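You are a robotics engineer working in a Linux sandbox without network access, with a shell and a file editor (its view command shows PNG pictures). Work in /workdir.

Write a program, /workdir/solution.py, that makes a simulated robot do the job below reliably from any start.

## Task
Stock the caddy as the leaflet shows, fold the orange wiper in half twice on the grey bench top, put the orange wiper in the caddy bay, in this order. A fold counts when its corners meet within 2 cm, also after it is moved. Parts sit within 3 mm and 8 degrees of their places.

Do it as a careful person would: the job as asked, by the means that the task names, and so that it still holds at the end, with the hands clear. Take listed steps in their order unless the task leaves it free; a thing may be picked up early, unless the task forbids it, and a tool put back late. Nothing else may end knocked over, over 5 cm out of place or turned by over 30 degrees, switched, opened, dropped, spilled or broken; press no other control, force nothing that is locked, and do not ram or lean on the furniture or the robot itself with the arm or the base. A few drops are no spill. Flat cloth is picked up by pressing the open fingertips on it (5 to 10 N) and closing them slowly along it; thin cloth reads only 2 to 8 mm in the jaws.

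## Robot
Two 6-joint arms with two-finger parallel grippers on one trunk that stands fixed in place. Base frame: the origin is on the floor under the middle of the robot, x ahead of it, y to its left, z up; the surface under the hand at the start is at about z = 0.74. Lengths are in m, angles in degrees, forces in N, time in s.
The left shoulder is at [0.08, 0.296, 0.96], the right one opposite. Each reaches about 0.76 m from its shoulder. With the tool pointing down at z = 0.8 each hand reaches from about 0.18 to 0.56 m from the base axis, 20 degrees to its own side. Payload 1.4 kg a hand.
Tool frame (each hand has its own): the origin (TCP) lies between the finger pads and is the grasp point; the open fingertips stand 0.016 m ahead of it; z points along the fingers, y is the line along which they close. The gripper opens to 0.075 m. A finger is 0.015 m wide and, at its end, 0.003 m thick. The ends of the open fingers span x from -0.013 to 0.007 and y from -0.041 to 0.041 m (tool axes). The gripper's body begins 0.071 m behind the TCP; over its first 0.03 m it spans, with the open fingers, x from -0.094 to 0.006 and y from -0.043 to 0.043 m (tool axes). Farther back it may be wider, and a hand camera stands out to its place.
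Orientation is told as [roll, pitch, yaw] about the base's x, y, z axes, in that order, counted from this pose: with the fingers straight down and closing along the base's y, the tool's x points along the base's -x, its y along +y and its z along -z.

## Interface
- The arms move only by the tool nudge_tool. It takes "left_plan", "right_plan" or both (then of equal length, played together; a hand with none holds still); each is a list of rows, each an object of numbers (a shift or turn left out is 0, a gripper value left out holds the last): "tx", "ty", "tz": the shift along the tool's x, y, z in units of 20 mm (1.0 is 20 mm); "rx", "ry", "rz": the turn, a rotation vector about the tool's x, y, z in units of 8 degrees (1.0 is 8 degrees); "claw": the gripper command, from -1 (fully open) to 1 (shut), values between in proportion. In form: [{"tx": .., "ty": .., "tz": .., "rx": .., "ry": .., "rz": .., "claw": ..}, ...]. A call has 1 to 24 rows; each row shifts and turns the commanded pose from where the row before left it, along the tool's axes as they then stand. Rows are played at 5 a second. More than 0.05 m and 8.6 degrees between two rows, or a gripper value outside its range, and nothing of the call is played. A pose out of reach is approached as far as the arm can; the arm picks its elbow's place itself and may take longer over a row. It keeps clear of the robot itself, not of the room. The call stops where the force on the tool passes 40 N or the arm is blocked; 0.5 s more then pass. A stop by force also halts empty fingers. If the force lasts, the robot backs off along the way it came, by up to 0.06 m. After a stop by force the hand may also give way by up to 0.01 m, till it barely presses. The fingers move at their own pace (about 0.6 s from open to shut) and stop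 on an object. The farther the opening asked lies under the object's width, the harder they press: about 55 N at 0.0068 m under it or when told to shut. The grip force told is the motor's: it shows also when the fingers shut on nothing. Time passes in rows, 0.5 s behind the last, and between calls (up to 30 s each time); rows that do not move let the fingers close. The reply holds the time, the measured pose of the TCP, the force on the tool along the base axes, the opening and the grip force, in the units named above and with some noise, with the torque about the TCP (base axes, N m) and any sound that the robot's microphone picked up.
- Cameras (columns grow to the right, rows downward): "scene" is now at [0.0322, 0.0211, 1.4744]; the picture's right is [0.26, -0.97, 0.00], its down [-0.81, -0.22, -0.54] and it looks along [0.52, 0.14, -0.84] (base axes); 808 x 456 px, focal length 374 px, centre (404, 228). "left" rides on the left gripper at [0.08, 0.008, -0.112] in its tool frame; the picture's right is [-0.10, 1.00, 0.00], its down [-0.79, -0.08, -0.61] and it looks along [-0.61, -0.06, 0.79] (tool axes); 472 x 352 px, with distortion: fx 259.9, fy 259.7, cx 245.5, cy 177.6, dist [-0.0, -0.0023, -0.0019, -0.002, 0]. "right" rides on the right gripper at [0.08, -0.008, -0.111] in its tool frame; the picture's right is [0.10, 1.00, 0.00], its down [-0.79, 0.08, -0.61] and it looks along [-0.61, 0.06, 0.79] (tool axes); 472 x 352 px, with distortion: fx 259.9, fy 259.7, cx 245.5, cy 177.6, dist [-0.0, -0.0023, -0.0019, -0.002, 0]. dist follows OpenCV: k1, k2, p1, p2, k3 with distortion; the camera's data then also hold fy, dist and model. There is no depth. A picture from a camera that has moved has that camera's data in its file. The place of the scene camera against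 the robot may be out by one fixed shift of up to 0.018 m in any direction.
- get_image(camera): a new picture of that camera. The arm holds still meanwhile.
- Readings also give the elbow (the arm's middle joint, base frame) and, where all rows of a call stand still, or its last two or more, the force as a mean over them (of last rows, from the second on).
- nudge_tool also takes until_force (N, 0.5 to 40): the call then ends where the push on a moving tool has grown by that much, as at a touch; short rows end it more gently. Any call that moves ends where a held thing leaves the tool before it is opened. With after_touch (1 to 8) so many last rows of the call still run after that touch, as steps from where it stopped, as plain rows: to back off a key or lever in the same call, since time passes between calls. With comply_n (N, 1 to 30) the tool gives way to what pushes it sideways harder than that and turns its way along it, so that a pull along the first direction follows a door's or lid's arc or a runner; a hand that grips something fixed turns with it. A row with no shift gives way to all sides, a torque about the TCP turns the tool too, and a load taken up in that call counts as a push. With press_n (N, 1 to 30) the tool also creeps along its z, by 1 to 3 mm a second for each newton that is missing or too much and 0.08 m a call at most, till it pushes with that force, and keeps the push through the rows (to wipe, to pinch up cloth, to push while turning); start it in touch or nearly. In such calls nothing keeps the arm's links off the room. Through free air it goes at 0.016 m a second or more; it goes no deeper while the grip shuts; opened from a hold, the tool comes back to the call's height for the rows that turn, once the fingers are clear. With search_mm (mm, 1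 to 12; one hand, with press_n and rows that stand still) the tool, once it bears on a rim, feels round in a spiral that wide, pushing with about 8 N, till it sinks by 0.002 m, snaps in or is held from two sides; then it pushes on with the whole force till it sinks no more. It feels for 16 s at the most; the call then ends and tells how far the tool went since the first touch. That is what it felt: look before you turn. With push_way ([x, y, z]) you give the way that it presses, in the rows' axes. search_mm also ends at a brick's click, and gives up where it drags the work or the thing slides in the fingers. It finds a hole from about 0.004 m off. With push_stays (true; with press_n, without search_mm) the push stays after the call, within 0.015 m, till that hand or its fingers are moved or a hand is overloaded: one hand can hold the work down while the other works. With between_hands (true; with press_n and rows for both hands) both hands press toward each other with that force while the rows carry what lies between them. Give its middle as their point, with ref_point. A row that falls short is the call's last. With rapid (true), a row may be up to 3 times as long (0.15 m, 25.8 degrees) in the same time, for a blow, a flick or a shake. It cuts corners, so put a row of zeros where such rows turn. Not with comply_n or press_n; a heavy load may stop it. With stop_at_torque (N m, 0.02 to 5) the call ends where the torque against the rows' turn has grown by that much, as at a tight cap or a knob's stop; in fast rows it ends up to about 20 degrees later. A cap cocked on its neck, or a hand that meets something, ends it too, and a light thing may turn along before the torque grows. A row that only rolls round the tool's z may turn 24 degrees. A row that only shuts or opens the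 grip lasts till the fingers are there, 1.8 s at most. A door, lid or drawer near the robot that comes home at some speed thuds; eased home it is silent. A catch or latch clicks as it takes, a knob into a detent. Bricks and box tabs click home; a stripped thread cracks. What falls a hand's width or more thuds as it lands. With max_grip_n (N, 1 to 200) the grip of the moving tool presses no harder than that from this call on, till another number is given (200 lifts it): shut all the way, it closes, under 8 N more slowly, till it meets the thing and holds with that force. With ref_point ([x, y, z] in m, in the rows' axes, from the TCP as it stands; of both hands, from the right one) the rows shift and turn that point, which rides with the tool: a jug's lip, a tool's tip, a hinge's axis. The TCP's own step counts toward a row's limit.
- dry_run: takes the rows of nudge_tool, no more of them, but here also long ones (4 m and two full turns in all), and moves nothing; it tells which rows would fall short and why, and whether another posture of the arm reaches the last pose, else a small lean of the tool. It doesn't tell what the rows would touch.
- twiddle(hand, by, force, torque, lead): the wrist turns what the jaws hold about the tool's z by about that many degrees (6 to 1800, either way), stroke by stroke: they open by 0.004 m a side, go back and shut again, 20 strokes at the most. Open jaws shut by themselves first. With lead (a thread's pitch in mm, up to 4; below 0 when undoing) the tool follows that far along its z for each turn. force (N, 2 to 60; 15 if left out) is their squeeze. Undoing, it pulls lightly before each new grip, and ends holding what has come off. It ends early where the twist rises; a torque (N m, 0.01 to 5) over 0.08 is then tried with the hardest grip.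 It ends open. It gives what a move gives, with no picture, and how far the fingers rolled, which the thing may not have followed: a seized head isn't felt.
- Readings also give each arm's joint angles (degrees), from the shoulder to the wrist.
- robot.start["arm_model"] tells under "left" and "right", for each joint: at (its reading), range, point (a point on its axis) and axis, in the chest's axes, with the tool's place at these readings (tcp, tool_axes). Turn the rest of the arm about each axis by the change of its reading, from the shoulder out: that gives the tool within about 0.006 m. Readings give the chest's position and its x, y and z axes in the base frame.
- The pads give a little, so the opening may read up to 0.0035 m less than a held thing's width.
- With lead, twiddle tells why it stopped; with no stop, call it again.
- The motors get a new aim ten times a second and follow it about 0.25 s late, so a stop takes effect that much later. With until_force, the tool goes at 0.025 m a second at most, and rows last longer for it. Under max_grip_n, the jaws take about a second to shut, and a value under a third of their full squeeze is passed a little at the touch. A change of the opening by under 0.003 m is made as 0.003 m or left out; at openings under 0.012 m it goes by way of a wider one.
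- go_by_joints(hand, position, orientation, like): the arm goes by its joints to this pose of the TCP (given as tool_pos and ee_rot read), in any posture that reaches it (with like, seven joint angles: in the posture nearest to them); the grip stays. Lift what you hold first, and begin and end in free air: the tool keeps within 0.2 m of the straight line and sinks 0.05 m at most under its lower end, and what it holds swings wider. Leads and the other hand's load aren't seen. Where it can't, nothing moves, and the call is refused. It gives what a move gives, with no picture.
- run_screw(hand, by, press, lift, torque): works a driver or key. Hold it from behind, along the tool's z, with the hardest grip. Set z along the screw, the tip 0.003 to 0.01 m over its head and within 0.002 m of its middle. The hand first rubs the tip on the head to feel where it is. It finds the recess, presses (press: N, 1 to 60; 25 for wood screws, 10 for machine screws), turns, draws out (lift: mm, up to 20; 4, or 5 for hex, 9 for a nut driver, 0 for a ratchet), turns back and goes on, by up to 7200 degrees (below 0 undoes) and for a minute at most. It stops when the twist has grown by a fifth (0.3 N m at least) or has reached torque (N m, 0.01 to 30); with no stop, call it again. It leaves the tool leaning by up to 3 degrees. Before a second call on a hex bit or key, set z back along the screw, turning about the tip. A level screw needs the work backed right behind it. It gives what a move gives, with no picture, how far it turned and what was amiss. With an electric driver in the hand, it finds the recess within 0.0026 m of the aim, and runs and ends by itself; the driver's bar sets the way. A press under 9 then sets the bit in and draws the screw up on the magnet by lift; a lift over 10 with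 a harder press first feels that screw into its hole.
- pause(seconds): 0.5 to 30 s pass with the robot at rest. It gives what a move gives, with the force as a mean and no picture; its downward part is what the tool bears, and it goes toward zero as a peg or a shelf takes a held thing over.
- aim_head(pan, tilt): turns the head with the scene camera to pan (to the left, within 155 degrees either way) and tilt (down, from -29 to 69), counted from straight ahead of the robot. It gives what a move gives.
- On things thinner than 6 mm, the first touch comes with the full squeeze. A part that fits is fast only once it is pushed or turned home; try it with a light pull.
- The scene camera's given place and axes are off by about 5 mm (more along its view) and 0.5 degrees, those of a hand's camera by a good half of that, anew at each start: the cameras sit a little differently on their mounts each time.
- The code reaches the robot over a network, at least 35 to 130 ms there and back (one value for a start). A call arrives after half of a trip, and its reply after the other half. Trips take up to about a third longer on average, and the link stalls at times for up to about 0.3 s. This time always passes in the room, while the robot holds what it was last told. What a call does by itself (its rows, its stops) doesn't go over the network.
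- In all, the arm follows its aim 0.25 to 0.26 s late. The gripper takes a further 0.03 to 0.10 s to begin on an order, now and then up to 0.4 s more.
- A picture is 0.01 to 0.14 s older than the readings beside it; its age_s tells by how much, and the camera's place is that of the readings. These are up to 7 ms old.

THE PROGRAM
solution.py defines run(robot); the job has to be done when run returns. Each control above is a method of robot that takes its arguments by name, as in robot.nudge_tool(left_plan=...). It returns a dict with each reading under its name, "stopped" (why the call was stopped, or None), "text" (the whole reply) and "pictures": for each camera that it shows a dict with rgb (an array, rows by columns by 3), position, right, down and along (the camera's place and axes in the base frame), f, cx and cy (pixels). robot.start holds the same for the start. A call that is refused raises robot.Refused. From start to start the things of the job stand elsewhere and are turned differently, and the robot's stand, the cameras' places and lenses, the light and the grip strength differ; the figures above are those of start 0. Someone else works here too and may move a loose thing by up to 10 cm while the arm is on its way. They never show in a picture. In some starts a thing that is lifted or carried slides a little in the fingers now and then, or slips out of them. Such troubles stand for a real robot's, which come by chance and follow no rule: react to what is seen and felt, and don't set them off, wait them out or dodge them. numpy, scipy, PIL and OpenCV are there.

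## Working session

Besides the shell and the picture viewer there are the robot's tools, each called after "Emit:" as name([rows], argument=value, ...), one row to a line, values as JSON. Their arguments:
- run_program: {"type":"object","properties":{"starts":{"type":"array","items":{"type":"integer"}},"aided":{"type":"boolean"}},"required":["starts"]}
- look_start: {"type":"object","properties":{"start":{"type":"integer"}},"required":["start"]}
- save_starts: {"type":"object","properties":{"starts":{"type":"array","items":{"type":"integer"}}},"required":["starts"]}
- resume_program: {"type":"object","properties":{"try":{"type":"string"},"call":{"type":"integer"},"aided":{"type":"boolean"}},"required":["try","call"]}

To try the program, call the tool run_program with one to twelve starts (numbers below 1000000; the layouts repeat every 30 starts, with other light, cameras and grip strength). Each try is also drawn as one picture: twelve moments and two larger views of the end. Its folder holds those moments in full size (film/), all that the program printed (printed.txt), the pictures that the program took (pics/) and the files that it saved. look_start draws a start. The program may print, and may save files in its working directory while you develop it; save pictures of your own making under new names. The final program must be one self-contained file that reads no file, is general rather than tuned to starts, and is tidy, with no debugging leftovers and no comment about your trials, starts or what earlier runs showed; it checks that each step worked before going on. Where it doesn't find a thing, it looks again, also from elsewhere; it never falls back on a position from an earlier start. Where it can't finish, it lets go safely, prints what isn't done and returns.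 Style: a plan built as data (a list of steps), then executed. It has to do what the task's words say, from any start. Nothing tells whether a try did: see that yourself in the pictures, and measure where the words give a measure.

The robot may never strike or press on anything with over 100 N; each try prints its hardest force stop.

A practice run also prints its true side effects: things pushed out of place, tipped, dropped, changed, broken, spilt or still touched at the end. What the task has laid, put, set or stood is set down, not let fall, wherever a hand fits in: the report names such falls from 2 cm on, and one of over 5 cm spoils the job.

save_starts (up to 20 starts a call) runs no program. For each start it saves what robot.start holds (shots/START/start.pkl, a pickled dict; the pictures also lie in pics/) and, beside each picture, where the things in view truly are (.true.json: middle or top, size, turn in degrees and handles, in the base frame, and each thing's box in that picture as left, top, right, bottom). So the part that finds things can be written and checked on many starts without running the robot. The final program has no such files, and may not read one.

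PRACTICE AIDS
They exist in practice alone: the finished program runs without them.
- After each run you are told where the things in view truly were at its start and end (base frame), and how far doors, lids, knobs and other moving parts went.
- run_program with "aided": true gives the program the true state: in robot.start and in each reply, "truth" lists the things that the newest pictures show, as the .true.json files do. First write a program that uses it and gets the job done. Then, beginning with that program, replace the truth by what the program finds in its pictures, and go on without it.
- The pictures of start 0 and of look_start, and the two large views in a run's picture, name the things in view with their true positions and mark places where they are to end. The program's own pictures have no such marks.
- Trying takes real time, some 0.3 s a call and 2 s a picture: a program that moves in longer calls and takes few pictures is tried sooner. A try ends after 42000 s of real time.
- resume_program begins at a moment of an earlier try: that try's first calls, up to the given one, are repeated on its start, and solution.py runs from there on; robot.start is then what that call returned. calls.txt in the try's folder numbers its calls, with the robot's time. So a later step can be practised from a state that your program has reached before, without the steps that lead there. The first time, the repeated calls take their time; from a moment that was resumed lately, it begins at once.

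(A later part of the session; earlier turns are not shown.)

```bash
cd /workdir/dev; sed -n '50,85p' src/40_room.py; python3 - <<'E'
import re
s=open('src/40_room.py').read()
s=re.sub(r'(    goes: list = [^\n]*\n)',r'\1    trailed: float = None\n',s,1); open('src/40_room.py','w').write(s)
E
cat > c50t.py <<'E'
def run(robot):
    global KEEP
    rig,caddy=dev_setup(robot,park=False); rig.look('scene'); room=dev_room(caddy,rig.arms)
    index,steps,room.trailed,KEEP=ARGS
    cloth_loop(rig,room,index,1e9,steps,True)
E
./B.sh c50t.py '1,2,0,False' 22; cat > q21.py <<'E'
from mock import *
import sys
lib.FE=lambda *a:None; quiet()
class Rect(Outline):
    def __init__(s,x0,x1,y0,y1):
        P=np.array([[x0,y0,WIPER_Z],[x1,y0,WIPER_Z],[x1,y1,WIPER_Z],[x0,y1,WIPER_Z]]); s.middle=P.mean(0)
        s.points=np.concatenate([np.linspace(P[i],P[(i+1)%4],int(1e3*np.linalg.norm(P[i]-P[(i+1)%4])),endpoint=False) for i in range(4)]); s.sure=np.ones(len(s.points),bool); s.area=(x1-x0)*(y1-y0)
lib.sight_edge=lambda rig,hem:hem
for cx,cy in eval(sys.argv[1]):
    rig=MockRig(); room=dev_room(caddy_pose(cx,cy,0),rig.arms); room.parts={k:k.seat(room.caddy) for k in KINDS}; w=working_corner(room); print('==',cx,cy,w)
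    for name,f,o,keep in (('f1',fold_first,Rect(w[0],w[0]+.292,w[1]-.29,w[1]),0),('f2',fold_second,Rect(w[0],w[0]+.292,w[1]-.146,w[1]),1),('stow',stow_wiper,Rect(w[0],w[0]+.146,w[1]-.156,w[1]-.01),0)):
        if name not in sys.argv[3]: continue
        room.trailed=0; lib.KEEP=keep
        try: f(rig,room,o); park(rig,room)
        except Trouble as e: print('TROUBLE',e); [rig.put(h,park_pose(h)) for h in SIDE]
        print(name,end=' '); report(rig,room,int(sys.argv[2]))
E
python3 q21.py '[(.398,.055)]' 4 f1f2
```

```text
    wall: float
    leaflet: np.ndarray
    parts: dict = field(default_factory=dict)
    held: Part = None
    last_hold: np.ndarray = field(default_factory=lambda: at_height(arm_root(PART_HAND) + 0.15 * level(0), BENCH_Z))
    just_surveyed: bool = True
    goes: list = field(default_factory=list)

    def shift_caddy(self, caddy):
        self.caddy = caddy
        self.parts |= {kind: replace(part, foot=kind.seat(caddy).foot) for kind, part in self.parts.items() if part.seated}

    def floor(self, points):
        """The height of what lies under points: the bench, the bay's floor or the rest of the caddy."""
        local = carry(np.linalg.inv(self.caddy), points)[..., :2]
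        in_bay, on_caddy = (np.abs(local - BAY_MIDDLE[:2]) < BAY_HALF).all(-1), (np.abs(local) < CADDY_HALF).all(-1)
        return np.select([in_bay, on_caddy], [BAY_Z, DECK_Z], BENCH_Z)

    def distance(self, points, but=None):
        """How far points are from everything other than the bench top."""
        local = carry(np.linalg.inv(self.caddy), points)
        outer = box_distance(local, np.r_[-CADDY_HALF, 0], np.r_[CADDY_HALF, RIM_Z])
        bay = box_distance(local - BAY_MIDDLE, (-BAY_HALF, -BAY_HALF, 0), (BAY_HALF, BAY_HALF, 2))
        gaps = [np.maximum(outer, -bay), self.wall - points[..., 1], box_distance(points, *TRUNK),
                box_distance(carry(np.linalg.inv(self.leaflet), points), *LEAFLET_BOX)]
        return np.min(gaps + [part.distance(points) for kind, part in self.parts.items() if kind != but], 0)

    def clearance(self, balls, but=None):
        """The least gap that balls leave; the fingers' small ones may come down to the bench."""
        middles, radii = balls
        above = np.where(radii > 0.0075, middles[..., 2] - BENCH_Z, np.inf)
        return (np.minimum(self.distance(middles, but), above) - radii).min(-1)


def crowding(gaps, wanted):
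    """A cost that is nothing at the wanted gap and steep toward no gap."""
== 0.398 0.055 [ 0.275 -0.085  0.742]
chosen 2.56506581441289 [(-90, 20), (-90, 0)]
f1 0 tip[0.29 0.33 1.14] hd0 tilt55>0 sp0.150 cl0.062|tip[ 0.29 -0.33  1.14] hd-0 tilt55>-0 sp0.150 cl0.182 gap0.394
4 tip[0.32 0.24 1.08] hd-25 tilt43>-6 sp0.160 cl0.059|tip[ 0.32 -0.33  1.08] hd-26 tilt43>-0 sp0.161 cl0.164 gap0.435
8 tip[0.35 0.14 1.02] hd-44 tilt32>-17 sp0.143 cl0.090|tip[ 0.35 -0.34  1.02] hd-44 tilt31>-1 sp0.165 cl0.151 gap0.356
12 tip[0.38 0.05 0.96] hd-62 tilt23>-37 sp0.099 cl0.160|tip[ 0.38 -0.34  0.96] hd-61 tilt19>-0 sp0.158 cl0.164 gap0.234
16 tip[ 0.41 -0.05  0.9 ] hd-81 tilt23>-73 sp0.048 cl0.094|tip[ 0.41 -0.35  0.9 ] hd-80 tilt6>-3 sp0.137 cl0.194 gap0.139
20 tip[ 0.42 -0.1   0.82] hd-90 tilt24>-89 sp0.027 cl0.067|tip[ 0.42 -0.35  0.81] hd-90 tilt0>-16 sp0.142 cl0.121 gap0.101
24 tip[ 0.43 -0.1   0.75] hd-90 tilt21>-89 sp0.026 cl0.034|tip[ 0.43 -0.35  0.75] hd-90 tilt0>-16 sp0.155 cl0.058 gap0.094
28 tip[ 0.43 -0.1   0.75] hd-90 tilt21>-89 sp0.027 cl0.029|tip[ 0.43 -0.35  0.74] hd-90 tilt0>-16 sp0.156 cl0.052 gap0.094
32 tip[ 0.43 -0.1   0.75] hd-90 tilt21>-89 sp0.027 cl0.029|tip[ 0.43 -0.35  0.74] hd-90 tilt0>-16 sp0.156 cl0.052 gap0.094
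36 tip[ 0.42 -0.1   0.8 ] hd-90 tilt21>-89 sp0.019 cl0.062|tip[ 0.43 -0.35  0.8 ] hd-90 tilt0>-16 sp0.147 cl0.105 gap0.095
40 tip[ 0.42 -0.1   0.88] hd-86 tilt30>-88 sp0.031 cl0.102|tip[ 0.43 -0.36  0.88] hd-86 tilt0>-16 sp0.107 cl0.189 gap0.115
44 tip[ 0.37 -0.13  0.91] hd-66 tilt26>-78 sp0.020 cl0.148|tip[ 0.47 -0.37  0.91] hd-67 tilt0>-15 sp0.044 cl0.189 gap0.107
48 tip[ 0.33 -0.17  0.91] hd-44 tilt30>-71 sp0.030 cl0.094|tip[ 0.51 -0.36  0.91] hd-48 tilt7>-3 sp0.029 cl0.182 gap0.101
52 tip[ 0.3  -0.22  0.91] hd-18 tilt39>-68 sp0.055 cl0.037|tip[ 0.53 -0.35  0.91] hd-29 tilt11>-0 sp0.014 cl0.173 gap0.068
56 tip[ 0.29 -0.25  0.91] hd9 tilt42>-57 sp0.065 cl0.023|tip[ 0.54 -0.34  0.91] hd-21 tilt16>-1 sp0.032 cl0.185 gap0.053
60 tip[ 0.29 -0.28  0.91] hd32 tilt45>-49 sp0.072 cl0.030|tip[ 0.54 -0.33  0.91] hd-11 tilt21>-0 sp0.045 cl0.192 gap0.041
64 tip[ 0.28 -0.31  0.9 ] hd41 tilt52>-53 sp0.087 cl0.029|tip[ 0.55 -0.31  0.9 ] hd0 tilt20>-0 sp0.043 cl0.180 gap0.045
68 tip[ 0.28 -0.27  0.87] hd36 tilt39>-67 sp0.082 cl0.028|tip[ 0.55 -0.27  0.87] hd-0 tilt16>0 sp0.038 cl0.149 gap0.046
72 tip[ 0.28 -0.23  0.85] hd16 tilt50>-79 sp0.134 cl0.003|tip[ 0.55 -0.23  0.85] hd-0 tilt12>0 sp0.025 cl0.132 gap0.080
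76 tip[ 0.28 -0.19  0.83] hd-2 tilt55>-90 sp0.152 cl0.020|tip[ 0.55 -0.19  0.83] hd-0 tilt14>0 sp0.031 cl0.123 gap0.064
80 tip[ 0.28 -0.13  0.78] hd-12 tilt44>-89 sp0.165 cl0.025|tip[ 0.55 -0.13  0.78] hd-0 tilt14>1 sp0.024 cl0.070 gap0.057
84 tip[ 0.28 -0.1   0.76] hd-21 tilt36>-88 sp0.168 cl0.025|tip[ 0.55 -0.09  0.76] hd-1 tilt15>44 sp0.016 cl0.040 gap0.070
88 tip[ 0.28 -0.09  0.76] hd-21 tilt36>-88 sp0.175 cl0.020|tip[ 0.55 -0.08  0.76] hd-1 tilt15>44 sp0.013 cl0.031 gap0.070
92 tip[ 0.28 -0.08  0.76] hd-21 tilt36>-88 sp0.178 cl0.016|tip[ 0.55 -0.08  0.76] hd-1 tilt15>44 sp0.012 cl0.026 gap0.070
96 tip[ 0.28 -0.08  0.84] hd-21 tilt36>-88 sp0.164 cl0.028|tip[ 0.55 -0.08  0.84] hd-1 tilt19>34 sp0.018 cl0.052 gap0.061
100 tip[ 0.28 -0.01  0.92] hd-16 tilt32>-71 sp0.179 cl0.046|tip[ 0.5  -0.12  0.92] hd-1 tilt20>26 sp0.048 cl0.128 gap0.110
104 tip[0.29 0.08 0.97] hd-11 tilt32>-45 sp0.193 cl0.073|tip[ 0.45 -0.18  0.98] hd-2 tilt29>13 sp0.112 cl0.171 gap0.214
108 tip[0.29 0.17 1.03] hd-6 tilt38>-23 sp0.186 cl0.047|tip[ 0.39 -0.23  1.03] hd-2 tilt38>6 sp0.151 cl0.152 gap0.329
112 tip[0.29 0.26 1.09] hd-3 tilt47>-8 sp0.167 cl0.073|tip[ 0.33 -0.29  1.09] hd-1 tilt48>2 sp0.161 cl0.166 gap0.451
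116 tip[0.29 0.33 1.14] hd-0 tilt55>-0 sp0.150 cl0.062|tip[ 0.29 -0.33  1.14] hd0 tilt55>0 sp0.150 cl0.182 gap0.394
rows 117 worst spare,clear,gap [0.005  0.003  0.0368]
chosen 2.304301055968075 [(-90, 35), (0, -10)]
f2 0 tip[0.29 0.33 1.14] hd-0 tilt55>-0 sp0.150 cl0.062|tip[ 0.29 -0.33  1.14] hd0 tilt55>0 sp0.150 cl0.182 gap0.394
4 tip[0.32 0.23 1.08] hd-24 tilt44>-11 sp0.164 cl0.062|tip[ 0.32 -0.3   1.08] hd-0 tilt41>2 sp0.154 cl0.168 gap0.431
8 tip[0.35 0.14 1.02] hd-43 tilt36>-28 sp0.158 cl0.080|tip[ 0.35 -0.28  1.02] hd-0 tilt27>5 sp0.145 cl0.153 gap0.310
12 tip[0.38 0.04 0.96] hd-61 tilt31>-52 sp0.127 cl0.137|tip[ 0.38 -0.25  0.96] hd-0 tilt12>16 sp0.119 cl0.155 gap0.196
16 tip[ 0.41 -0.05  0.9 ] hd-80 tilt33>-78 sp0.080 cl0.097|tip[ 0.41 -0.23  0.9 ] hd0 tilt5>118 sp0.073 cl0.181 gap0.095
20 tip[ 0.42 -0.1   0.82] hd-90 tilt36>-90 sp0.064 cl0.062|tip[ 0.43 -0.22  0.81] hd1 tilt11>152 sp0.060 cl0.113 gap0.042
24 tip[ 0.42 -0.1   0.75] hd-90 tilt36>-90 sp0.074 cl0.020|tip[ 0.43 -0.22  0.75] hd1 tilt11>152 sp0.069 cl0.049 gap0.042
28 tip[ 0.42 -0.1   0.75] hd-90 tilt36>-90 sp0.074 cl0.019|tip[ 0.43 -0.22  0.75] hd1 tilt11>152 sp0.069 cl0.044 gap0.042
32 tip[ 0.42 -0.1   0.75] hd-90 tilt36>-90 sp0.074 cl0.019|tip[ 0.43 -0.19  0.75] hd2 tilt17>125 sp0.071 cl0.040 gap0.034
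36 tip[ 0.42 -0.1   0.79] hd-90 tilt36>-90 sp0.070 cl0.038|tip[ 0.43 -0.19  0.78] hd2 tilt14>109 sp0.088 cl0.083 gap0.032
40 tip[ 0.42 -0.1   0.88] hd-91 tilt36>-90 sp0.042 cl0.100|tip[ 0.43 -0.2   0.88] hd2 tilt15>89 sp0.079 cl0.174 gap0.037
44 tip[ 0.45 -0.11  0.91] hd-99 tilt37>-77 sp0.036 cl0.120|tip[ 0.45 -0.21  0.91] hd3 tilt30>89 sp0.056 cl0.192 gap0.064
48 tip[ 0.48 -0.12  0.91] hd-107 tilt39>-66 sp0.040 cl0.123|tip[ 0.48 -0.22  0.91] hd4 tilt45>90 sp0.035 cl0.176 gap0.081
52 tip[ 0.51 -0.13  0.91] hd-108 tilt39>-68 sp0.013 cl0.130|tip[ 0.5  -0.23  0.91] hd4 tilt60>85 sp0.028 cl0.167 gap0.083
56 tip[ 0.44 -0.12  0.86] hd-104 tilt37>-76 sp0.059 cl0.086|tip[ 0.44 -0.22  0.86] hd4 tilt60>89 sp0.084 cl0.122 gap0.083
60 tip[ 0.36 -0.11  0.81] hd-100 tilt36>-85 sp0.110 cl0.084|tip[ 0.36 -0.21  0.81] hd4 tilt60>92 sp0.148 cl0.075 gap0.083
64 tip[ 0.31 -0.11  0.77] hd-96 tilt35>-92 sp0.143 cl0.052|tip[ 0.3  -0.21  0.77] hd4 tilt60>92 sp0.199 cl0.030 gap0.082
68 tip[ 0.29 -0.11  0.81] hd-95 tilt36>-95 sp0.142 cl0.075|tip[ 0.29 -0.21  0.8 ] hd4 tilt60>91 sp0.224 cl0.026 gap0.082
72 tip[ 0.3  -0.1   0.87] hd-95 tilt36>-95 sp0.124 cl0.087|tip[ 0.29 -0.2   0.87] hd4 tilt60>91 sp0.214 cl0.029 gap0.083
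76 tip[ 0.33 -0.04  0.92] hd-94 tilt35>-93 sp0.119 cl0.133|tip[ 0.33 -0.14  0.92] hd5 tilt60>94 sp0.179 cl0.078 gap0.083
80 tip[0.37 0.03 0.92] hd-92 tilt35>-92 sp0.124 cl0.131|tip[ 0.37 -0.07  0.92] hd7 tilt60>97 sp0.137 cl0.126 gap0.083
84 tip[0.42 0.1  0.92] hd-91 tilt35>-90 sp0.113 cl0.105|tip[ 0.42 -0.    0.92] hd8 tilt61>100 sp0.078 cl0.093 gap0.083
88 tip[0.41 0.12 0.87] hd-90 tilt35>-90 sp0.145 cl0.066|tip[0.41 0.02 0.88] hd9 tilt61>101 sp0.088 cl0.052 gap0.082
92 tip[0.35 0.12 0.83] hd-90 tilt35>-90 sp0.216 cl0.064|tip[0.35 0.02 0.83] hd9 tilt61>101 sp0.152 cl0.017 gap0.082
96 tip[0.3  0.12 0.78] hd-90 tilt35>-90 sp0.277 cl0.028|tip[0.3  0.02 0.78] hd9 tilt57>100 sp0.205 cl0.026 gap0.082
100 tip[0.29 0.12 0.77] hd-90 tilt35>-90 sp0.294 cl0.022|tip[0.29 0.01 0.78] hd9 tilt49>95 sp0.229 cl0.023 gap0.090
104 tip[0.29 0.12 0.77] hd-90 tilt35>-90 sp0.294 cl0.022|tip[ 0.29 -0.03  0.8 ] hd9 tilt49>95 sp0.240 cl0.031 gap0.124
108 tip[0.28 0.12 0.77] hd-90 tilt35>-90 sp0.304 cl0.017|tip[ 0.29 -0.03  0.8 ] hd9 tilt49>95 sp0.240 cl0.031 gap0.125
112 tip[0.27 0.12 0.77] hd-90 tilt35>-90 sp0.312 cl0.009|tip[ 0.29 -0.03  0.8 ] hd9 tilt49>95 sp0.240 cl0.031 gap0.126
116 tip[0.27 0.12 0.78] hd-90 tilt35>-90 sp0.309 cl0.016|tip[ 0.29 -0.03  0.8 ] hd9 tilt49>95 sp0.240 cl0.031 gap0.130
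120 tip[0.27 0.13 0.89] hd-85 tilt34>-84 sp0.261 cl0.057|tip[ 0.29 -0.05  0.89] hd7 tilt47>91 sp0.228 cl0.036 gap0.160
124 tip[0.27 0.18 0.94] hd-66 tilt31>-59 sp0.239 cl0.060|tip[ 0.29 -0.12  0.94] hd2 tilt39>71 sp0.227 cl0.067 gap0.248
128 tip[0.28 0.22 1.  ] hd-47 tilt34>-33 sp0.210 cl0.060|tip[ 0.29 -0.18  1.  ] hd-1 tilt37>45 sp0.206 cl0.112 gap0.334
132 tip[0.28 0.27 1.06] hd-29 tilt42>-15 sp0.181 cl0.079|tip[ 0.29 -0.25  1.06] hd-3 tilt42>20 sp0.178 cl0.151 gap0.433
136 tip[0.29 0.32 1.12] hd-7 tilt52>-3 sp0.156 cl0.072|tip[ 0.29 -0.31  1.12] hd-1 tilt52>3 sp0.154 cl0.182 gap0.418
138 tip[0.29 0.33 1.14] hd-0 tilt55>-0 sp0.150 cl0.062|tip[ 0.29 -0.33  1.14] hd0 tilt55>0 sp0.150 cl0.182 gap0.394
rows 139 worst spare,clear,gap [0.0131 0.0086 0.0314]<stdin>:3: DeprecationWarning: 'count' is passed as positional argument
```

```bash
cd /workdir/dev; python3 - <<'E'
s=open('src/66_folding.py').read()
s=s.replace('''place = Hem.running(working_corner(room) + [0.0, -0.015, 0], 0, WIPER_SIDE, mirrored=True)''','''place = Hem.running(np.array([STRIP_START, working_corner(room)[1] - 0.01, WIPER_Z]), 0, WIPER_SIDE, mirrored=True)''')
s=s.replace('CREASE_GAP, BEYOND','STRIP_START = 0.325\nCREASE_GAP, BEYOND')
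s=s.replace('TRAILING = [(0.215, 0.165), (0.19, 0.128), (0.15, 0.112), (0.11, 0.095), (0.07, 0.068), (0.03, 0.035), (0, 0.012)]','TRAILING = [(0.185, 0.16), (0.17, 0.128), (0.135, 0.11), (0.1, 0.088), (0.065, 0.062), (0.03, 0.035), (0, 0.012)]')
s=s.replace('''working_corner(room) + [0.02, -0.01, 0], -95''','''working_corner(room) + [0.03, -0.01, 0], -95''')
open('src/66_folding.py','w').write(s)
E
./B.sh c50t.py '1,2,0,False' 22; sed -i "s/Rect(w\[0\],w\[0\]+.292,w\[1\]-.146,w\[1\])/Rect(.325,.617,w[1]-.146,w[1])/" q21.py; python3 q21.py '[(.398,.055)]' 4 f1 | sed -n '12,27p';  python3 q21.py '[(.348,.055),(.498,.055),(.448,.205),(.498,.155)]' 0 f1f2stow | cut -c1-200
```

```text
36 tip[ 0.42 -0.1   0.8 ] hd-90 tilt21>-89 sp0.020 cl0.062|tip[ 0.43 -0.35  0.8 ] hd-90 tilt0>-16 sp0.147 cl0.104 gap0.095
40 tip[ 0.42 -0.1   0.88] hd-86 tilt30>-88 sp0.032 cl0.098|tip[ 0.43 -0.35  0.88] hd-86 tilt0>-16 sp0.107 cl0.185 gap0.115
44 tip[ 0.38 -0.12  0.91] hd-66 tilt26>-78 sp0.021 cl0.142|tip[ 0.48 -0.36  0.91] hd-67 tilt4>-6 sp0.050 cl0.192 gap0.103
48 tip[ 0.36 -0.15  0.91] hd-47 tilt27>-52 sp0.024 cl0.104|tip[ 0.53 -0.35  0.91] hd-48 tilt11>-0 sp0.027 cl0.180 gap0.088
52 tip[ 0.34 -0.2   0.91] hd-22 tilt30>-62 sp0.020 cl0.072|tip[ 0.57 -0.32  0.91] hd-30 tilt21>-0 sp0.031 cl0.177 gap0.056
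56 tip[ 0.33 -0.24  0.91] hd0 tilt47>-66 sp0.072 cl0.043|tip[ 0.59 -0.3   0.91] hd-17 tilt31>-0 sp0.056 cl0.154 gap0.071
60 tip[ 0.33 -0.28  0.91] hd23 tilt67>-59 sp0.121 cl0.018|tip[ 0.6  -0.28  0.91] hd-0 tilt31>0 sp0.044 cl0.138 gap0.084
64 tip[ 0.33 -0.23  0.86] hd21 tilt57>-56 sp0.142 cl0.018|tip[ 0.6  -0.23  0.86] hd-0 tilt21>0 sp0.012 cl0.102 gap0.067
68 tip[ 0.33 -0.16  0.81] hd16 tilt46>-55 sp0.169 cl0.022|tip[ 0.6  -0.16  0.81] hd-5 tilt29>44 sp0.030 cl0.073 gap0.108
72 tip[ 0.33 -0.1   0.76] hd10 tilt36>-54 sp0.183 cl0.026|tip[ 0.6  -0.09  0.76] hd-5 tilt37>56 sp0.034 cl0.042 gap0.107
76 tip[ 0.33 -0.09  0.76] hd10 tilt36>-54 sp0.191 cl0.020|tip[ 0.6  -0.08  0.76] hd-5 tilt37>56 sp0.032 cl0.042 gap0.107
80 tip[ 0.33 -0.08  0.76] hd10 tilt36>-54 sp0.198 cl0.014|tip[ 0.6  -0.07  0.76] hd-5 tilt37>56 sp0.030 cl0.042 gap0.107
84 tip[ 0.33 -0.08  0.77] hd10 tilt36>-54 sp0.197 cl0.020|tip[ 0.6  -0.07  0.77] hd-5 tilt37>56 sp0.030 cl0.047 gap0.107
88 tip[ 0.33 -0.05  0.89] hd11 tilt36>-50 sp0.182 cl0.031|tip[ 0.58 -0.09  0.89] hd-6 tilt41>46 sp0.058 cl0.103 gap0.122
92 tip[0.32 0.04 0.95] hd11 tilt37>-34 sp0.208 cl0.055|tip[ 0.51 -0.15  0.95] hd-6 tilt38>36 sp0.103 cl0.167 gap0.209
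96 tip[0.31 0.13 1.  ] hd9 tilt41>-21 sp0.210 cl0.049|tip[ 0.44 -0.2   1.  ] hd-6 tilt41>22 sp0.151 cl0.159 gap0.304
== 0.348 0.055 [ 0.275 -0.085  0.742]
chosen 2.8172217848296635 [(-90, 20), (-90, 0)]
f1 rows 108 worst spare,clear,gap [0.0121 0.0098 0.0372]
chosen 200 None
TROUBLE the hands cannot take the wiper where it lies
f2 rows 0 worst spare,clear,gap [9, 9, 9]
chosen 9.001261435286635 [(-90, 10), (90, 50)]
stow rows 96 worst spare,clear,gap [0.0556 0.0059 0.037 ]
== 0.498 0.055 [ 0.323 -0.085  0.742]
chosen 3.5140219983891923 [(-90, 30), (-90, 0)]
f1 rows 109 worst spare,clear,gap [0.0121 0.0144 0.0546]
chosen 2.3571244467750185 [(-90, 35), (0, -10)]
f2 rows 139 worst spare,clear,gap [0.016  0.009  0.0314]
chosen 4.559199857608815 [(-90, 30), (90, 30)]
stow rows 96 worst spare,clear,gap [0.0176 0.0162 0.0345]
== 0.448 0.205 [0.275 0.    0.742]
chosen 3.524492313993373 [(-90, 0), (-90, 0)]
f1 rows 107 worst spare,clear,gap [0.003  0.0517 0.0498]
chosen 2.9992516605504864 [(-90, 35), (0, -5)]
f2 rows 138 worst spare,clear,gap [0.0128 0.0088 0.031 ]
chosen 200 None
TROUBLE the hands cannot take the wiper where it lies
stow rows 0 worst spare,clear,gap [9, 9, 9]
== 0.498 0.155 [0.323 0.    0.742]
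chosen 3.901163140398984 [(-90, 15), (-90, 0)]
f1 84 tip[0.33 0.01 0.8 ] hd5 tilt25>-52 sp0.200 cl0.039|tip[0.6  0.01 0.81] hd-5 tilt37>56 sp0.003 cl0.054 gap0.085
rows 106 worst spare,clear,gap [0.003  0.0246 0.0453]
chosen 2.8305154523281373 [(-90, 35), (0, -5)]
f2 rows 137 worst spare,clear,gap [0.0148 0.009  0.031 ]
chosen 3.7672430821707352 [(-90, 30), (90, 30)]
stow rows 96 worst spare,clear,gap [0.0402 0.0158 0.0344]
```

```bash
cd /workdir/dev; ./B.sh c50t.py '1,3,0,False' 22; ls ../runs | tail -1
```

```text
137_start7
```

Emit:
resume_program(try="137_start22", call=138, aided=true)

```text
start 22: the program ran to its end; ended at 318 s after 26 calls; force stops 0; side effects: none; picture: runs/138_start22/film.png
truly, at the start (base frame, m): oil bottle middle [0.51, 0.236, 0.784], turned -8.0 degrees; spirit bottle middle [0.483, 0.383, 0.778], turned -88.0 degrees; grease pot middle [0.6, 0.145, 0.764], turned -93.0 degrees; polish bottle middle [0.619, 0.246, 0.774], turned 14.0 degrees; swab tube middle [0.284, 0.372, 0.78], turned 147.0 degrees; brass brush middle [0.437, 0.232, 0.781], turned -111.0 degrees; go gauge middle [0.317, 0.189, 0.773], turned -103.0 degrees; loupe middle [0.303, 0.226, 0.761], turned 92.0 degrees; no-go gauge middle [0.312, 0.273, 0.773], turned -71.0 degrees; bristle brush middle [0.441, 0.19, 0.781], turned -72.0 degrees; orange wiper middle [0.458, -0.279, 0.765], its own corners [[0.468, -0.284, 0.741], [0.403, -0.355, 0.741], [0.501, -0.26, 0.76], [0.473, -0.17, 0.741]], 19% lying open; grey bench top top [0.548, -0.16, 0.74], turned -90.0 degrees; caddy bay top [0.348, 0.055, 0.744], turned -90.0 degrees; care caddy middle [0.398, 0.055, 0.752], turned -90.0 degrees
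truly, at the end (base frame, m): oil bottle middle [0.51, 0.236, 0.784], turned -8.0 degrees; spirit bottle middle [0.483, 0.383, 0.778], turned -88.0 degrees; grease pot middle [0.6, 0.145, 0.764], turned -93.0 degrees; polish bottle middle [0.619, 0.246, 0.774], turned 14.0 degrees; swab tube middle [0.284, 0.372, 0.78], turned 147.0 degrees; brass brush middle [0.437, 0.232, 0.781], turned -111.0 degrees; go gauge middle [0.317, 0.189, 0.773], turned -103.0 degrees; loupe middle [0.303, 0.226, 0.761], turned 92.0 degrees; no-go gauge middle [0.312, 0.273, 0.773], turned -71.0 degrees; bristle brush middle [0.441, 0.19, 0.781], turned -72.0 degrees; orange wiper middle [0.475, -0.151, 0.743], its own corners [[0.334, -0.23, 0.741], [0.627, -0.201, 0.741], [0.628, -0.214, 0.743], [0.332, -0.226, 0.742]], 50% lying open; grey bench top top [0.548, -0.16, 0.74], turned -90.0 degrees; caddy bay top [0.348, 0.055, 0.744], turned -90.0 degrees
```

```bash
cd /workdir/dev; ./L.sh 1 'fold1 err|closed \[0|chosen|misfit|touch|track'; ls ../runs/138*/v*.pkl | wc -l; python3 full.py 4 0.9 138:1,2,3,4,5,6,7,8
```

```text
== 138_start22
c2 # start fold1 err [0.2633 0.2691] all 0.3975
c2 chosen 3.1380717046425475 [(-94, 20), (-94, 0)]
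c2 track left 9 0.6
c7 touch {'left': (([ 0.1, -1.7, -1.4]), ([-1.4, 1.1, 8.2])), 'right': (([-1.7, -1. , -1.2]), ([-1.2, -1.5, 7.8]))}
c13 closed [0.0023, 0.0023]
c13 track left 11 25.5
c13 track right 11 6.7
c16 hanging fold1 err [0.0192 0.0099] all 0.298
c16 track left 7 1.9
c16 track right 7 6.6
c19 down fold1 err [0.0046 0.0135] all 0.2972
c21 track right 9 0.6
c23 # fold1 fold1 err [0.0046 0.0132] all 0.2962
c23 misfit [0.2961 0.1422 0.2994 0.1436] 0.0076 -0.0045 0.0034
c23 RESULT fold1 True
c23 chosen 200 None
c23 TROUBLE fold2 the hands cannot take the wiper where it lies
c26 # fold2 fold1 err [0.0046 0.0132] all 0.2962
c26 misfit [0.296 0.142 0.2994 0.1435] 0.0076 -0.0046 0.0034
c26 RESULT fold2 False
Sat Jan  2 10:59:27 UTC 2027
9
```

View /workdir/view/v.png

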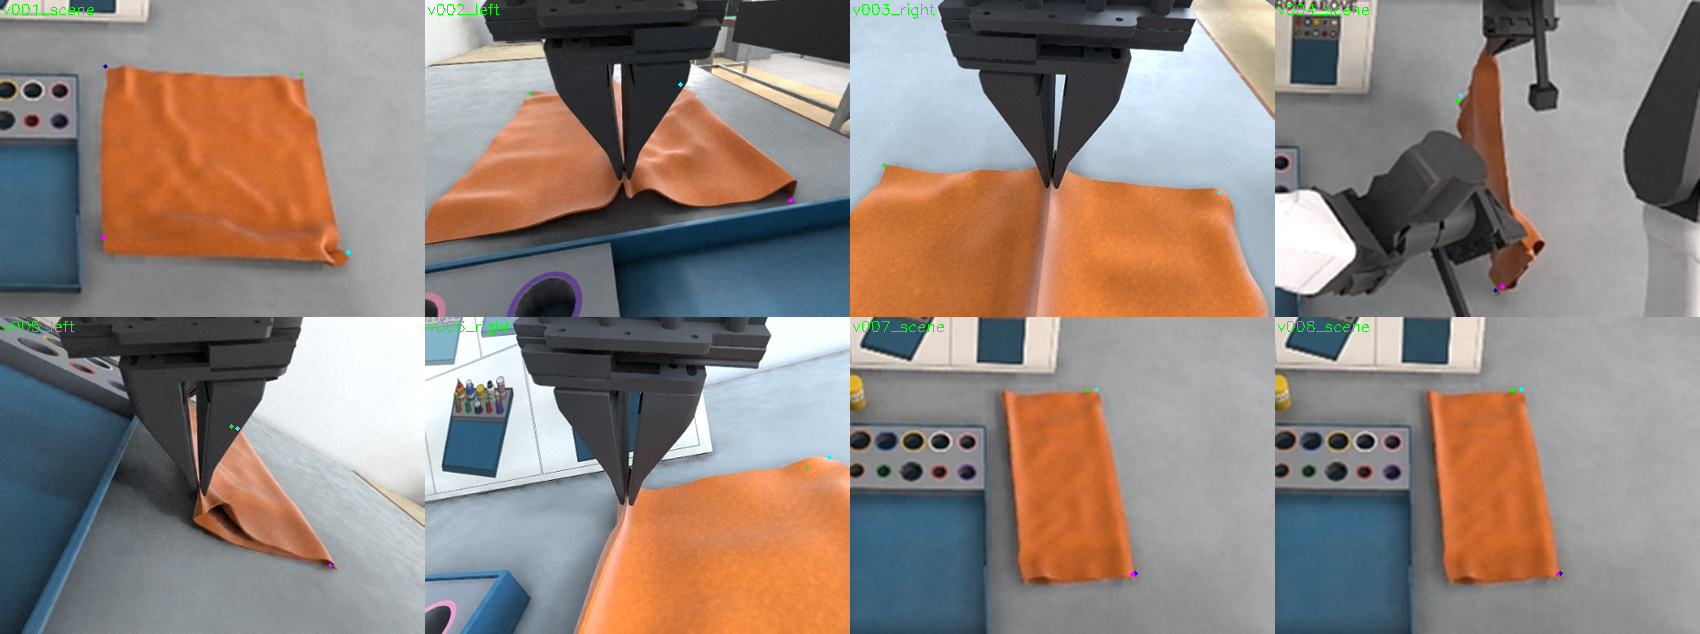

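```bash
cd /workdir/dev; python3 - <<'E'
s=open('src/66_folding.py').read()
s=s.replace('''        return [Pinch(waist.corners[hand] + CREASE_GAP * waist.along, waist.inward, facing=waist.along)]''','''        return [Pinch(waist.corners[hand] + (CREASE_GAP + 0.0003 * turn) * waist.along, level(heading_of(waist.inward) + turn),
                      facing=waist.along, cost=(turn / 8) ** 2) for turn in (0, 10, 20, 30)]''')
open('src/66_folding.py','w').write(s)
E
./B.sh c50t.py '2,2,0,False' 22; cat > q22.py <<'E'
from mock import *
lib.dbg=lambda *a:None
for cx,cy in [(.348,.055),(.398,.055),(.398,.105),(.448,.055),(.448,.105),(.448,.205),(.498,.055),(.498,.155)]:
    rig=MockRig(); room=dev_room(caddy_pose(cx,cy,0),rig.arms); room.parts={k:k.seat(room.caddy) for k in KINDS}; w=working_corner(room); print('==',cx,cy,w)
    for x0 in (.275,.3,.325):
        out=[]
        for hd,dy in ((0,0),(0,-.02),(10,-.03),(10,-.05)):
            c=np.array([x0,w[1]+dy,WIPER_Z])+HALF_SIDE*level(hd); wa=Hem.running(c,hd-90,HALF_SIDE)
            h,cost=best_holds(room,{k:waist_pinches(wa,k) for k in SIDE})
            out.append(f"{cost:5.1f} {h and [(round(v.heading),v.lean) for v in h.values()]}".ljust(30))
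        print(x0,*out)
E
python3 q22.py
```

```text
== 0.348 0.055 [ 0.275 -0.085  0.742]
0.275   8.8 [(-70, 35), (0, -15)]      8.8 [(-70, 35), (0, -15)]      3.9 [(-70, 35), (10, -15)]     3.9 [(-70, 35), (10, -15)]  
0.3  21.0 [(-60, 35), (0, -15)]     18.0 [(-60, 35), (0, -15)]     16.0 [(-60, 35), (10, -10)]    10.5 [(-60, 40), (10, 0)]    
0.325 200.0 None                     200.0 None                      56.8 [(-50, 30), (10, -5)]     29.9 [(-50, 40), (10, -5)]   
== 0.398 0.055 [ 0.275 -0.085  0.742]
0.275   2.3 [(-90, 35), (0, -10)]      2.3 [(-90, 35), (0, -10)]      2.2 [(-80, 35), (10, -10)]     2.2 [(-80, 35), (10, -10)]  
0.3   4.4 [(-80, 35), (0, -15)]      3.9 [(-80, 35), (0, -15)]      2.2 [(-80, 35), (10, -10)]     2.2 [(-80, 35), (10, -10)]  
0.325   9.2 [(-70, 35), (0, -10)]      9.2 [(-70, 35), (0, -10)]      4.7 [(-70, 35), (10, -5)]      4.7 [(-70, 35), (10, -5)]   
== 0.398 0.105 [ 0.275 -0.035  0.742]
0.275   2.4 [(-90, 35), (0, -10)]      2.3 [(-90, 35), (0, -10)]      2.2 [(-80, 35), (10, -10)]     2.2 [(-80, 35), (10, -10)]  
0.3   4.7 [(-80, 35), (0, -10)]      4.0 [(-80, 35), (0, -15)]      2.6 [(-80, 35), (10, -5)]      2.6 [(-80, 35), (10, -5)]   
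0.325   9.9 [(-70, 35), (0, -5)]       9.9 [(-70, 35), (0, -5)]       5.0 [(-70, 35), (10, 0)]       5.0 [(-70, 35), (10, 0)]    
== 0.448 0.055 [ 0.275 -0.085  0.742]
0.275   2.3 [(-90, 35), (0, -10)]      2.3 [(-90, 35), (0, -10)]      2.2 [(-80, 35), (10, -10)]     2.2 [(-80, 35), (10, -10)]  
0.3   2.3 [(-90, 35), (0, -10)]      2.3 [(-90, 35), (0, -10)]      2.2 [(-80, 35), (10, -10)]     2.2 [(-80, 35), (10, -10)]  
0.325   2.4 [(-90, 35), (0, -10)]      2.3 [(-90, 35), (0, -10)]      2.6 [(-80, 35), (10, -5)]      2.5 [(-80, 35), (10, -5)]   
== 0.448 0.105 [ 0.275 -0.035  0.742]
0.275   2.4 [(-90, 35), (0, -10)]      2.3 [(-90, 35), (0, -10)]      2.2 [(-80, 35), (10, -10)]     2.2 [(-80, 35), (10, -10)]  
0.3   2.4 [(-90, 35), (0, -10)]      2.4 [(-90, 35), (0, -10)]      2.6 [(-80, 35), (10, -5)]      2.6 [(-80, 35), (10, -5)]   
0.325   2.8 [(-90, 35), (0, -5)]       2.7 [(-90, 35), (0, -5)]       2.7 [(-80, 40), (10, 0)]       2.6 [(-80, 40), (10, 0)]    
== 0.448 0.205 [0.275 0.    0.742]
0.275   2.4 [(-90, 35), (0, -10)]      2.4 [(-90, 35), (0, -10)]      2.3 [(-80, 35), (10, -10)]     2.2 [(-80, 35), (10, -10)]  
0.3   2.5 [(-90, 35), (0, -10)]      2.4 [(-90, 35), (0, -10)]      2.6 [(-80, 35), (10, -5)]      2.6 [(-80, 35), (10, -5)]   
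0.325   3.0 [(-90, 35), (0, -5)]       2.8 [(-90, 35), (0, -5)]       3.0 [(-80, 35), (10, 0)]       3.0 [(-80, 35), (10, 0)]    
== 0.498 0.055 [ 0.323 -0.085  0.742]
0.275   2.3 [(-90, 35), (0, -10)]      2.3 [(-90, 35), (0, -10)]      2.2 [(-80, 35), (10, -10)]     2.2 [(-80, 35), (10, -10)]  
0.3   2.3 [(-90, 35), (0, -10)]      2.3 [(-90, 35), (0, -10)]      2.2 [(-80, 35), (10, -10)]     2.2 [(-80, 35), (10, -10)]  
0.325   2.4 [(-90, 35), (0, -10)]      2.3 [(-90, 35), (0, -10)]      2.6 [(-80, 35), (10, -5)]      2.5 [(-80, 35), (10, -5)]   
== 0.498 0.155 [0.323 0.    0.742]
0.275   2.4 [(-90, 35), (0, -10)]      2.4 [(-90, 35), (0, -10)]      2.3 [(-80, 35), (10, -10)]     2.2 [(-80, 35), (10, -10)]  
0.3   2.5 [(-90, 35), (0, -10)]      2.4 [(-90, 35), (0, -10)]      2.6 [(-80, 35), (10, -5)]      2.6 [(-80, 35), (10, -5)]   
0.325   2.8 [(-90, 35), (0, -5)]       2.8 [(-90, 35), (0, -5)]       2.7 [(-80, 40), (10, 0)]       2.7 [(-80, 40), (10, 0)]    
```

```bash
cd /workdir/dev; python3 - <<'E'
s=open('src/66_folding.py').read()
s=s.replace('''    place = Hem.running(np.array([STRIP_START, working_corner(room)[1] - 0.01, WIPER_Z]), 0, WIPER_SIDE, mirrored=True)''','''    start = np.array([np.clip(room.caddy[0, 3] - 0.11, 0.28, 0.325), working_corner(room)[1] - 0.02, WIPER_Z])
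    place = Hem.running(start, 3, WIPER_SIDE, mirrored=True)''').replace('STRIP_START = 0.325\n','')
open('src/66_folding.py','w').write(s)
E
./B.sh c50t.py '1,3,0,False' 22
```

```text
(no output)
```

Emit:
resume_program(try="137_start22", call=138, aided=true)

```text
start 22: the program ran to its end; ended at 350 s after 43 calls; force stops 0; side effects: none; picture: runs/139_start22/film.png
truly, at the start (base frame, m): oil bottle middle [0.51, 0.236, 0.784], turned -8.0 degrees; spirit bottle middle [0.483, 0.383, 0.778], turned -88.0 degrees; grease pot middle [0.6, 0.145, 0.764], turned -93.0 degrees; polish bottle middle [0.619, 0.246, 0.774], turned 14.0 degrees; swab tube middle [0.284, 0.372, 0.78], turned 147.0 degrees; brass brush middle [0.437, 0.232, 0.781], turned -111.0 degrees; go gauge middle [0.317, 0.189, 0.773], turned -103.0 degrees; loupe middle [0.303, 0.226, 0.761], turned 92.0 degrees; no-go gauge middle [0.312, 0.273, 0.773], turned -71.0 degrees; bristle brush middle [0.441, 0.19, 0.781], turned -72.0 degrees; orange wiper middle [0.458, -0.279, 0.765], its own corners [[0.468, -0.284, 0.741], [0.403, -0.355, 0.741], [0.501, -0.26, 0.76], [0.473, -0.17, 0.741]], 19% lying open; grey bench top top [0.548, -0.16, 0.74], turned -90.0 degrees; caddy bay top [0.348, 0.055, 0.744], turned -90.0 degrees; care caddy middle [0.398, 0.055, 0.752], turned -90.0 degrees
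truly, at the end (base frame, m): oil bottle middle [0.51, 0.236, 0.784], turned -8.0 degrees; spirit bottle middle [0.483, 0.383, 0.778], turned -88.0 degrees; grease pot middle [0.6, 0.145, 0.764], turned -93.0 degrees; polish bottle middle [0.619, 0.246, 0.774], turned 14.0 degrees; swab tube middle [0.284, 0.372, 0.78], turned 147.0 degrees; brass brush middle [0.437, 0.232, 0.781], turned -111.0 degrees; go gauge middle [0.317, 0.189, 0.773], turned -103.0 degrees; loupe middle [0.303, 0.226, 0.761], turned 92.0 degrees; no-go gauge middle [0.312, 0.273, 0.773], turned -71.0 degrees; bristle brush middle [0.441, 0.19, 0.781], turned -72.0 degrees; orange wiper middle [0.371, -0.155, 0.747], its own corners [[0.467, -0.19, 0.741], [0.426, -0.233, 0.743], [0.426, -0.248, 0.746], [0.415, -0.218, 0.743]], 29% lying open; grey bench top top [0.548, -0.16, 0.74], turned -90.0 degrees; caddy bay top [0.348, 0.055, 0.744], turned -90.0 degrees
```

```bash
cd /workdir/dev; ./L.sh 1 'fold1 err|closed \[0|chosen|misfit|touch|wiper (laid|#)'; ls ../runs/139*/v*.pkl | wc -l; python3 full.py 4 0.9 139:7,8,9,10,11,12,13,14,15,16,17,18,19,20,21,22
```

```text
== 139_start22
c2 wiper # start [[0.575, -0.087, 0.741], [0.561, -0.368, 0.744], [0.292, -0.366, 0.75], [0.312, -0.074, 0.741]] 0.92 0.757 
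c2 # start fold1 err [0.2633 0.2691] all 0.3975
c2 chosen 3.1359920332944204 [(-94, 20), (-94, 0)]
c5 touch {'left': (([-1.4, 0.9, -1.8]), ([-0.8, 1.4, 10.6])), 'right': (([-2. , -0.5, -1.3]), ([-0.9, -1. , 8. ]))}
c10 closed [0.0023, 0.0023]
c13 hanging fold1 err [0.0171 0.0114] all 0.2993
c16 down fold1 err [0.0078 0.0162] all 0.3024
c20 wiper # fold1 [[0.293, -0.228, 0.741], [0.588, -0.2, 0.741], [0.594, -0.215, 0.743], [0.297, -0.234, 0.741]] 0.51 0.757 
c20 # fold1 fold1 err [0.0072 0.0163] all 0.3013
c20 misfit [0.3033 0.1453 0.3029 0.1394] 0.005 -0.0041 0.0036
c20 RESULT fold1 True
c20 chosen 2.4400262870358693 [(-85, 35), (5, -15)]
c25 touch {'left': (([-0.3, 3.2, -1.6]), ([0.1, 0.3, 7.9])), 'right': (([ 0. , -0.2, -1.1]), ([-0.5, -0.1, 6.4]))}
c30 closed [0.0019, 0.0027]
c32 hanging fold1 err [0.0244 0.0236] all 0.1428
c36 wiper laid [[0.467, -0.19, 0.741], [0.425, -0.233, 0.744], [0.428, -0.248, 0.75], [0.415, -0.218, 0.743]] 0.28 0.769 
c36 laid fold1 err [0.0591 0.0164] all 0.0705
c39 down fold1 err [0.0591 0.0153] all 0.0711
c43 wiper # fold2 [[0.467, -0.19, 0.741], [0.426, -0.233, 0.743], [0.426, -0.248, 0.746], [0.415, -0.218, 0.743]] 0.29 0.767 
c43 # fold2 fold1 err [0.0591 0.0153] all 0.0712
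c43 misfit [0.1501 0.1818 0.1627 0.1322] 0.0174 -0.0121 0.0074
c43 RESULT fold2 False
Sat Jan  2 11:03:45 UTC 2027
16
```

View /workdir/view/v.png

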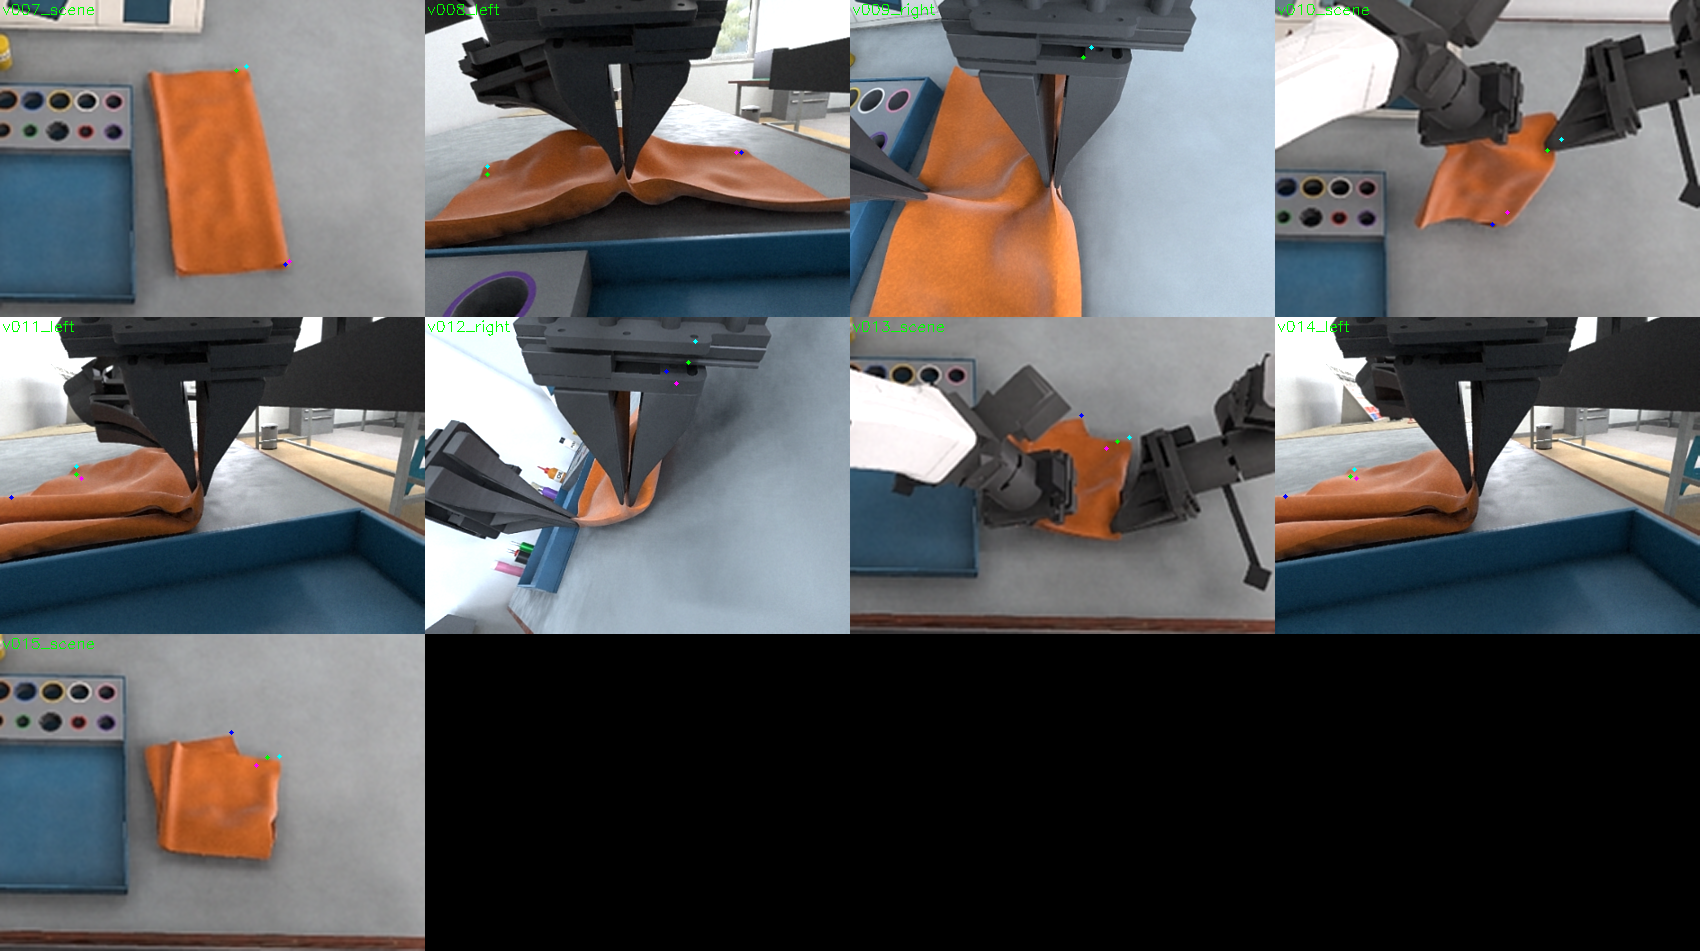

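```bash
cd /workdir/dev; for r in 137_start7 137_start10 137_start0; do grep -E "RESULT fold" ../runs/$r/log.txt | cut -c1-60| tr '\n' ' '; python3 - $r <<'E'
import glob,pickle,sys,re
c=[int(x) for x in re.findall(r'c(\d+) t[\d.]+\] RESULT fold1 True',open(f'../runs/{sys.argv[1]}/log.txt').read())]
print([f[-14:-4].strip('_v/') for f in sorted(glob.glob(f'../runs/{sys.argv[1]}/v*.pkl')) if any(k<=pickle.load(open(f,'rb'))['calls']<=k+22 for k in c)])
E
done; sed -n '/^def sight_corner/,/^def stow/p' old_66n.py | head -3 >/dev/null
```

```text
[751s c170 t321.6] RESULT fold1 True [824s c192 t351.4] RESULT fold2 True ['048_scene', '049_right', '050_right', '051_scene', '052_right', '053_scene', '054_right', '055_scene', '056_right', '057_scene']
[1432s c323 t592.7] RESULT fold1 True ['091_scene']
[457s c99 t197.6] RESULT fold1 True [545s c120 t226.5] RESULT fold2 False [1284s c282 t523.6] RESULT fold1 True [1346s c303 t551.6] RESULT fold2 True ['026_scene', '027_right', '028_right', '029_scene', '030_right', '031_scene', '032_right', '033_scene', '034_right', '035_scene', '036_scene', '078_scene', '079_right', '080_right', '081_scene', '082_right', '083_scene', '084_right', '085_scene', '086_right', '087_scene']
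```

```bash
cd /workdir/dev; python3 full.py 5 0.75 137_start7:50,51,53,56,57 137_start0:28,29,31,34,36,80,81,83,86,87
```

```text
(no output)
```

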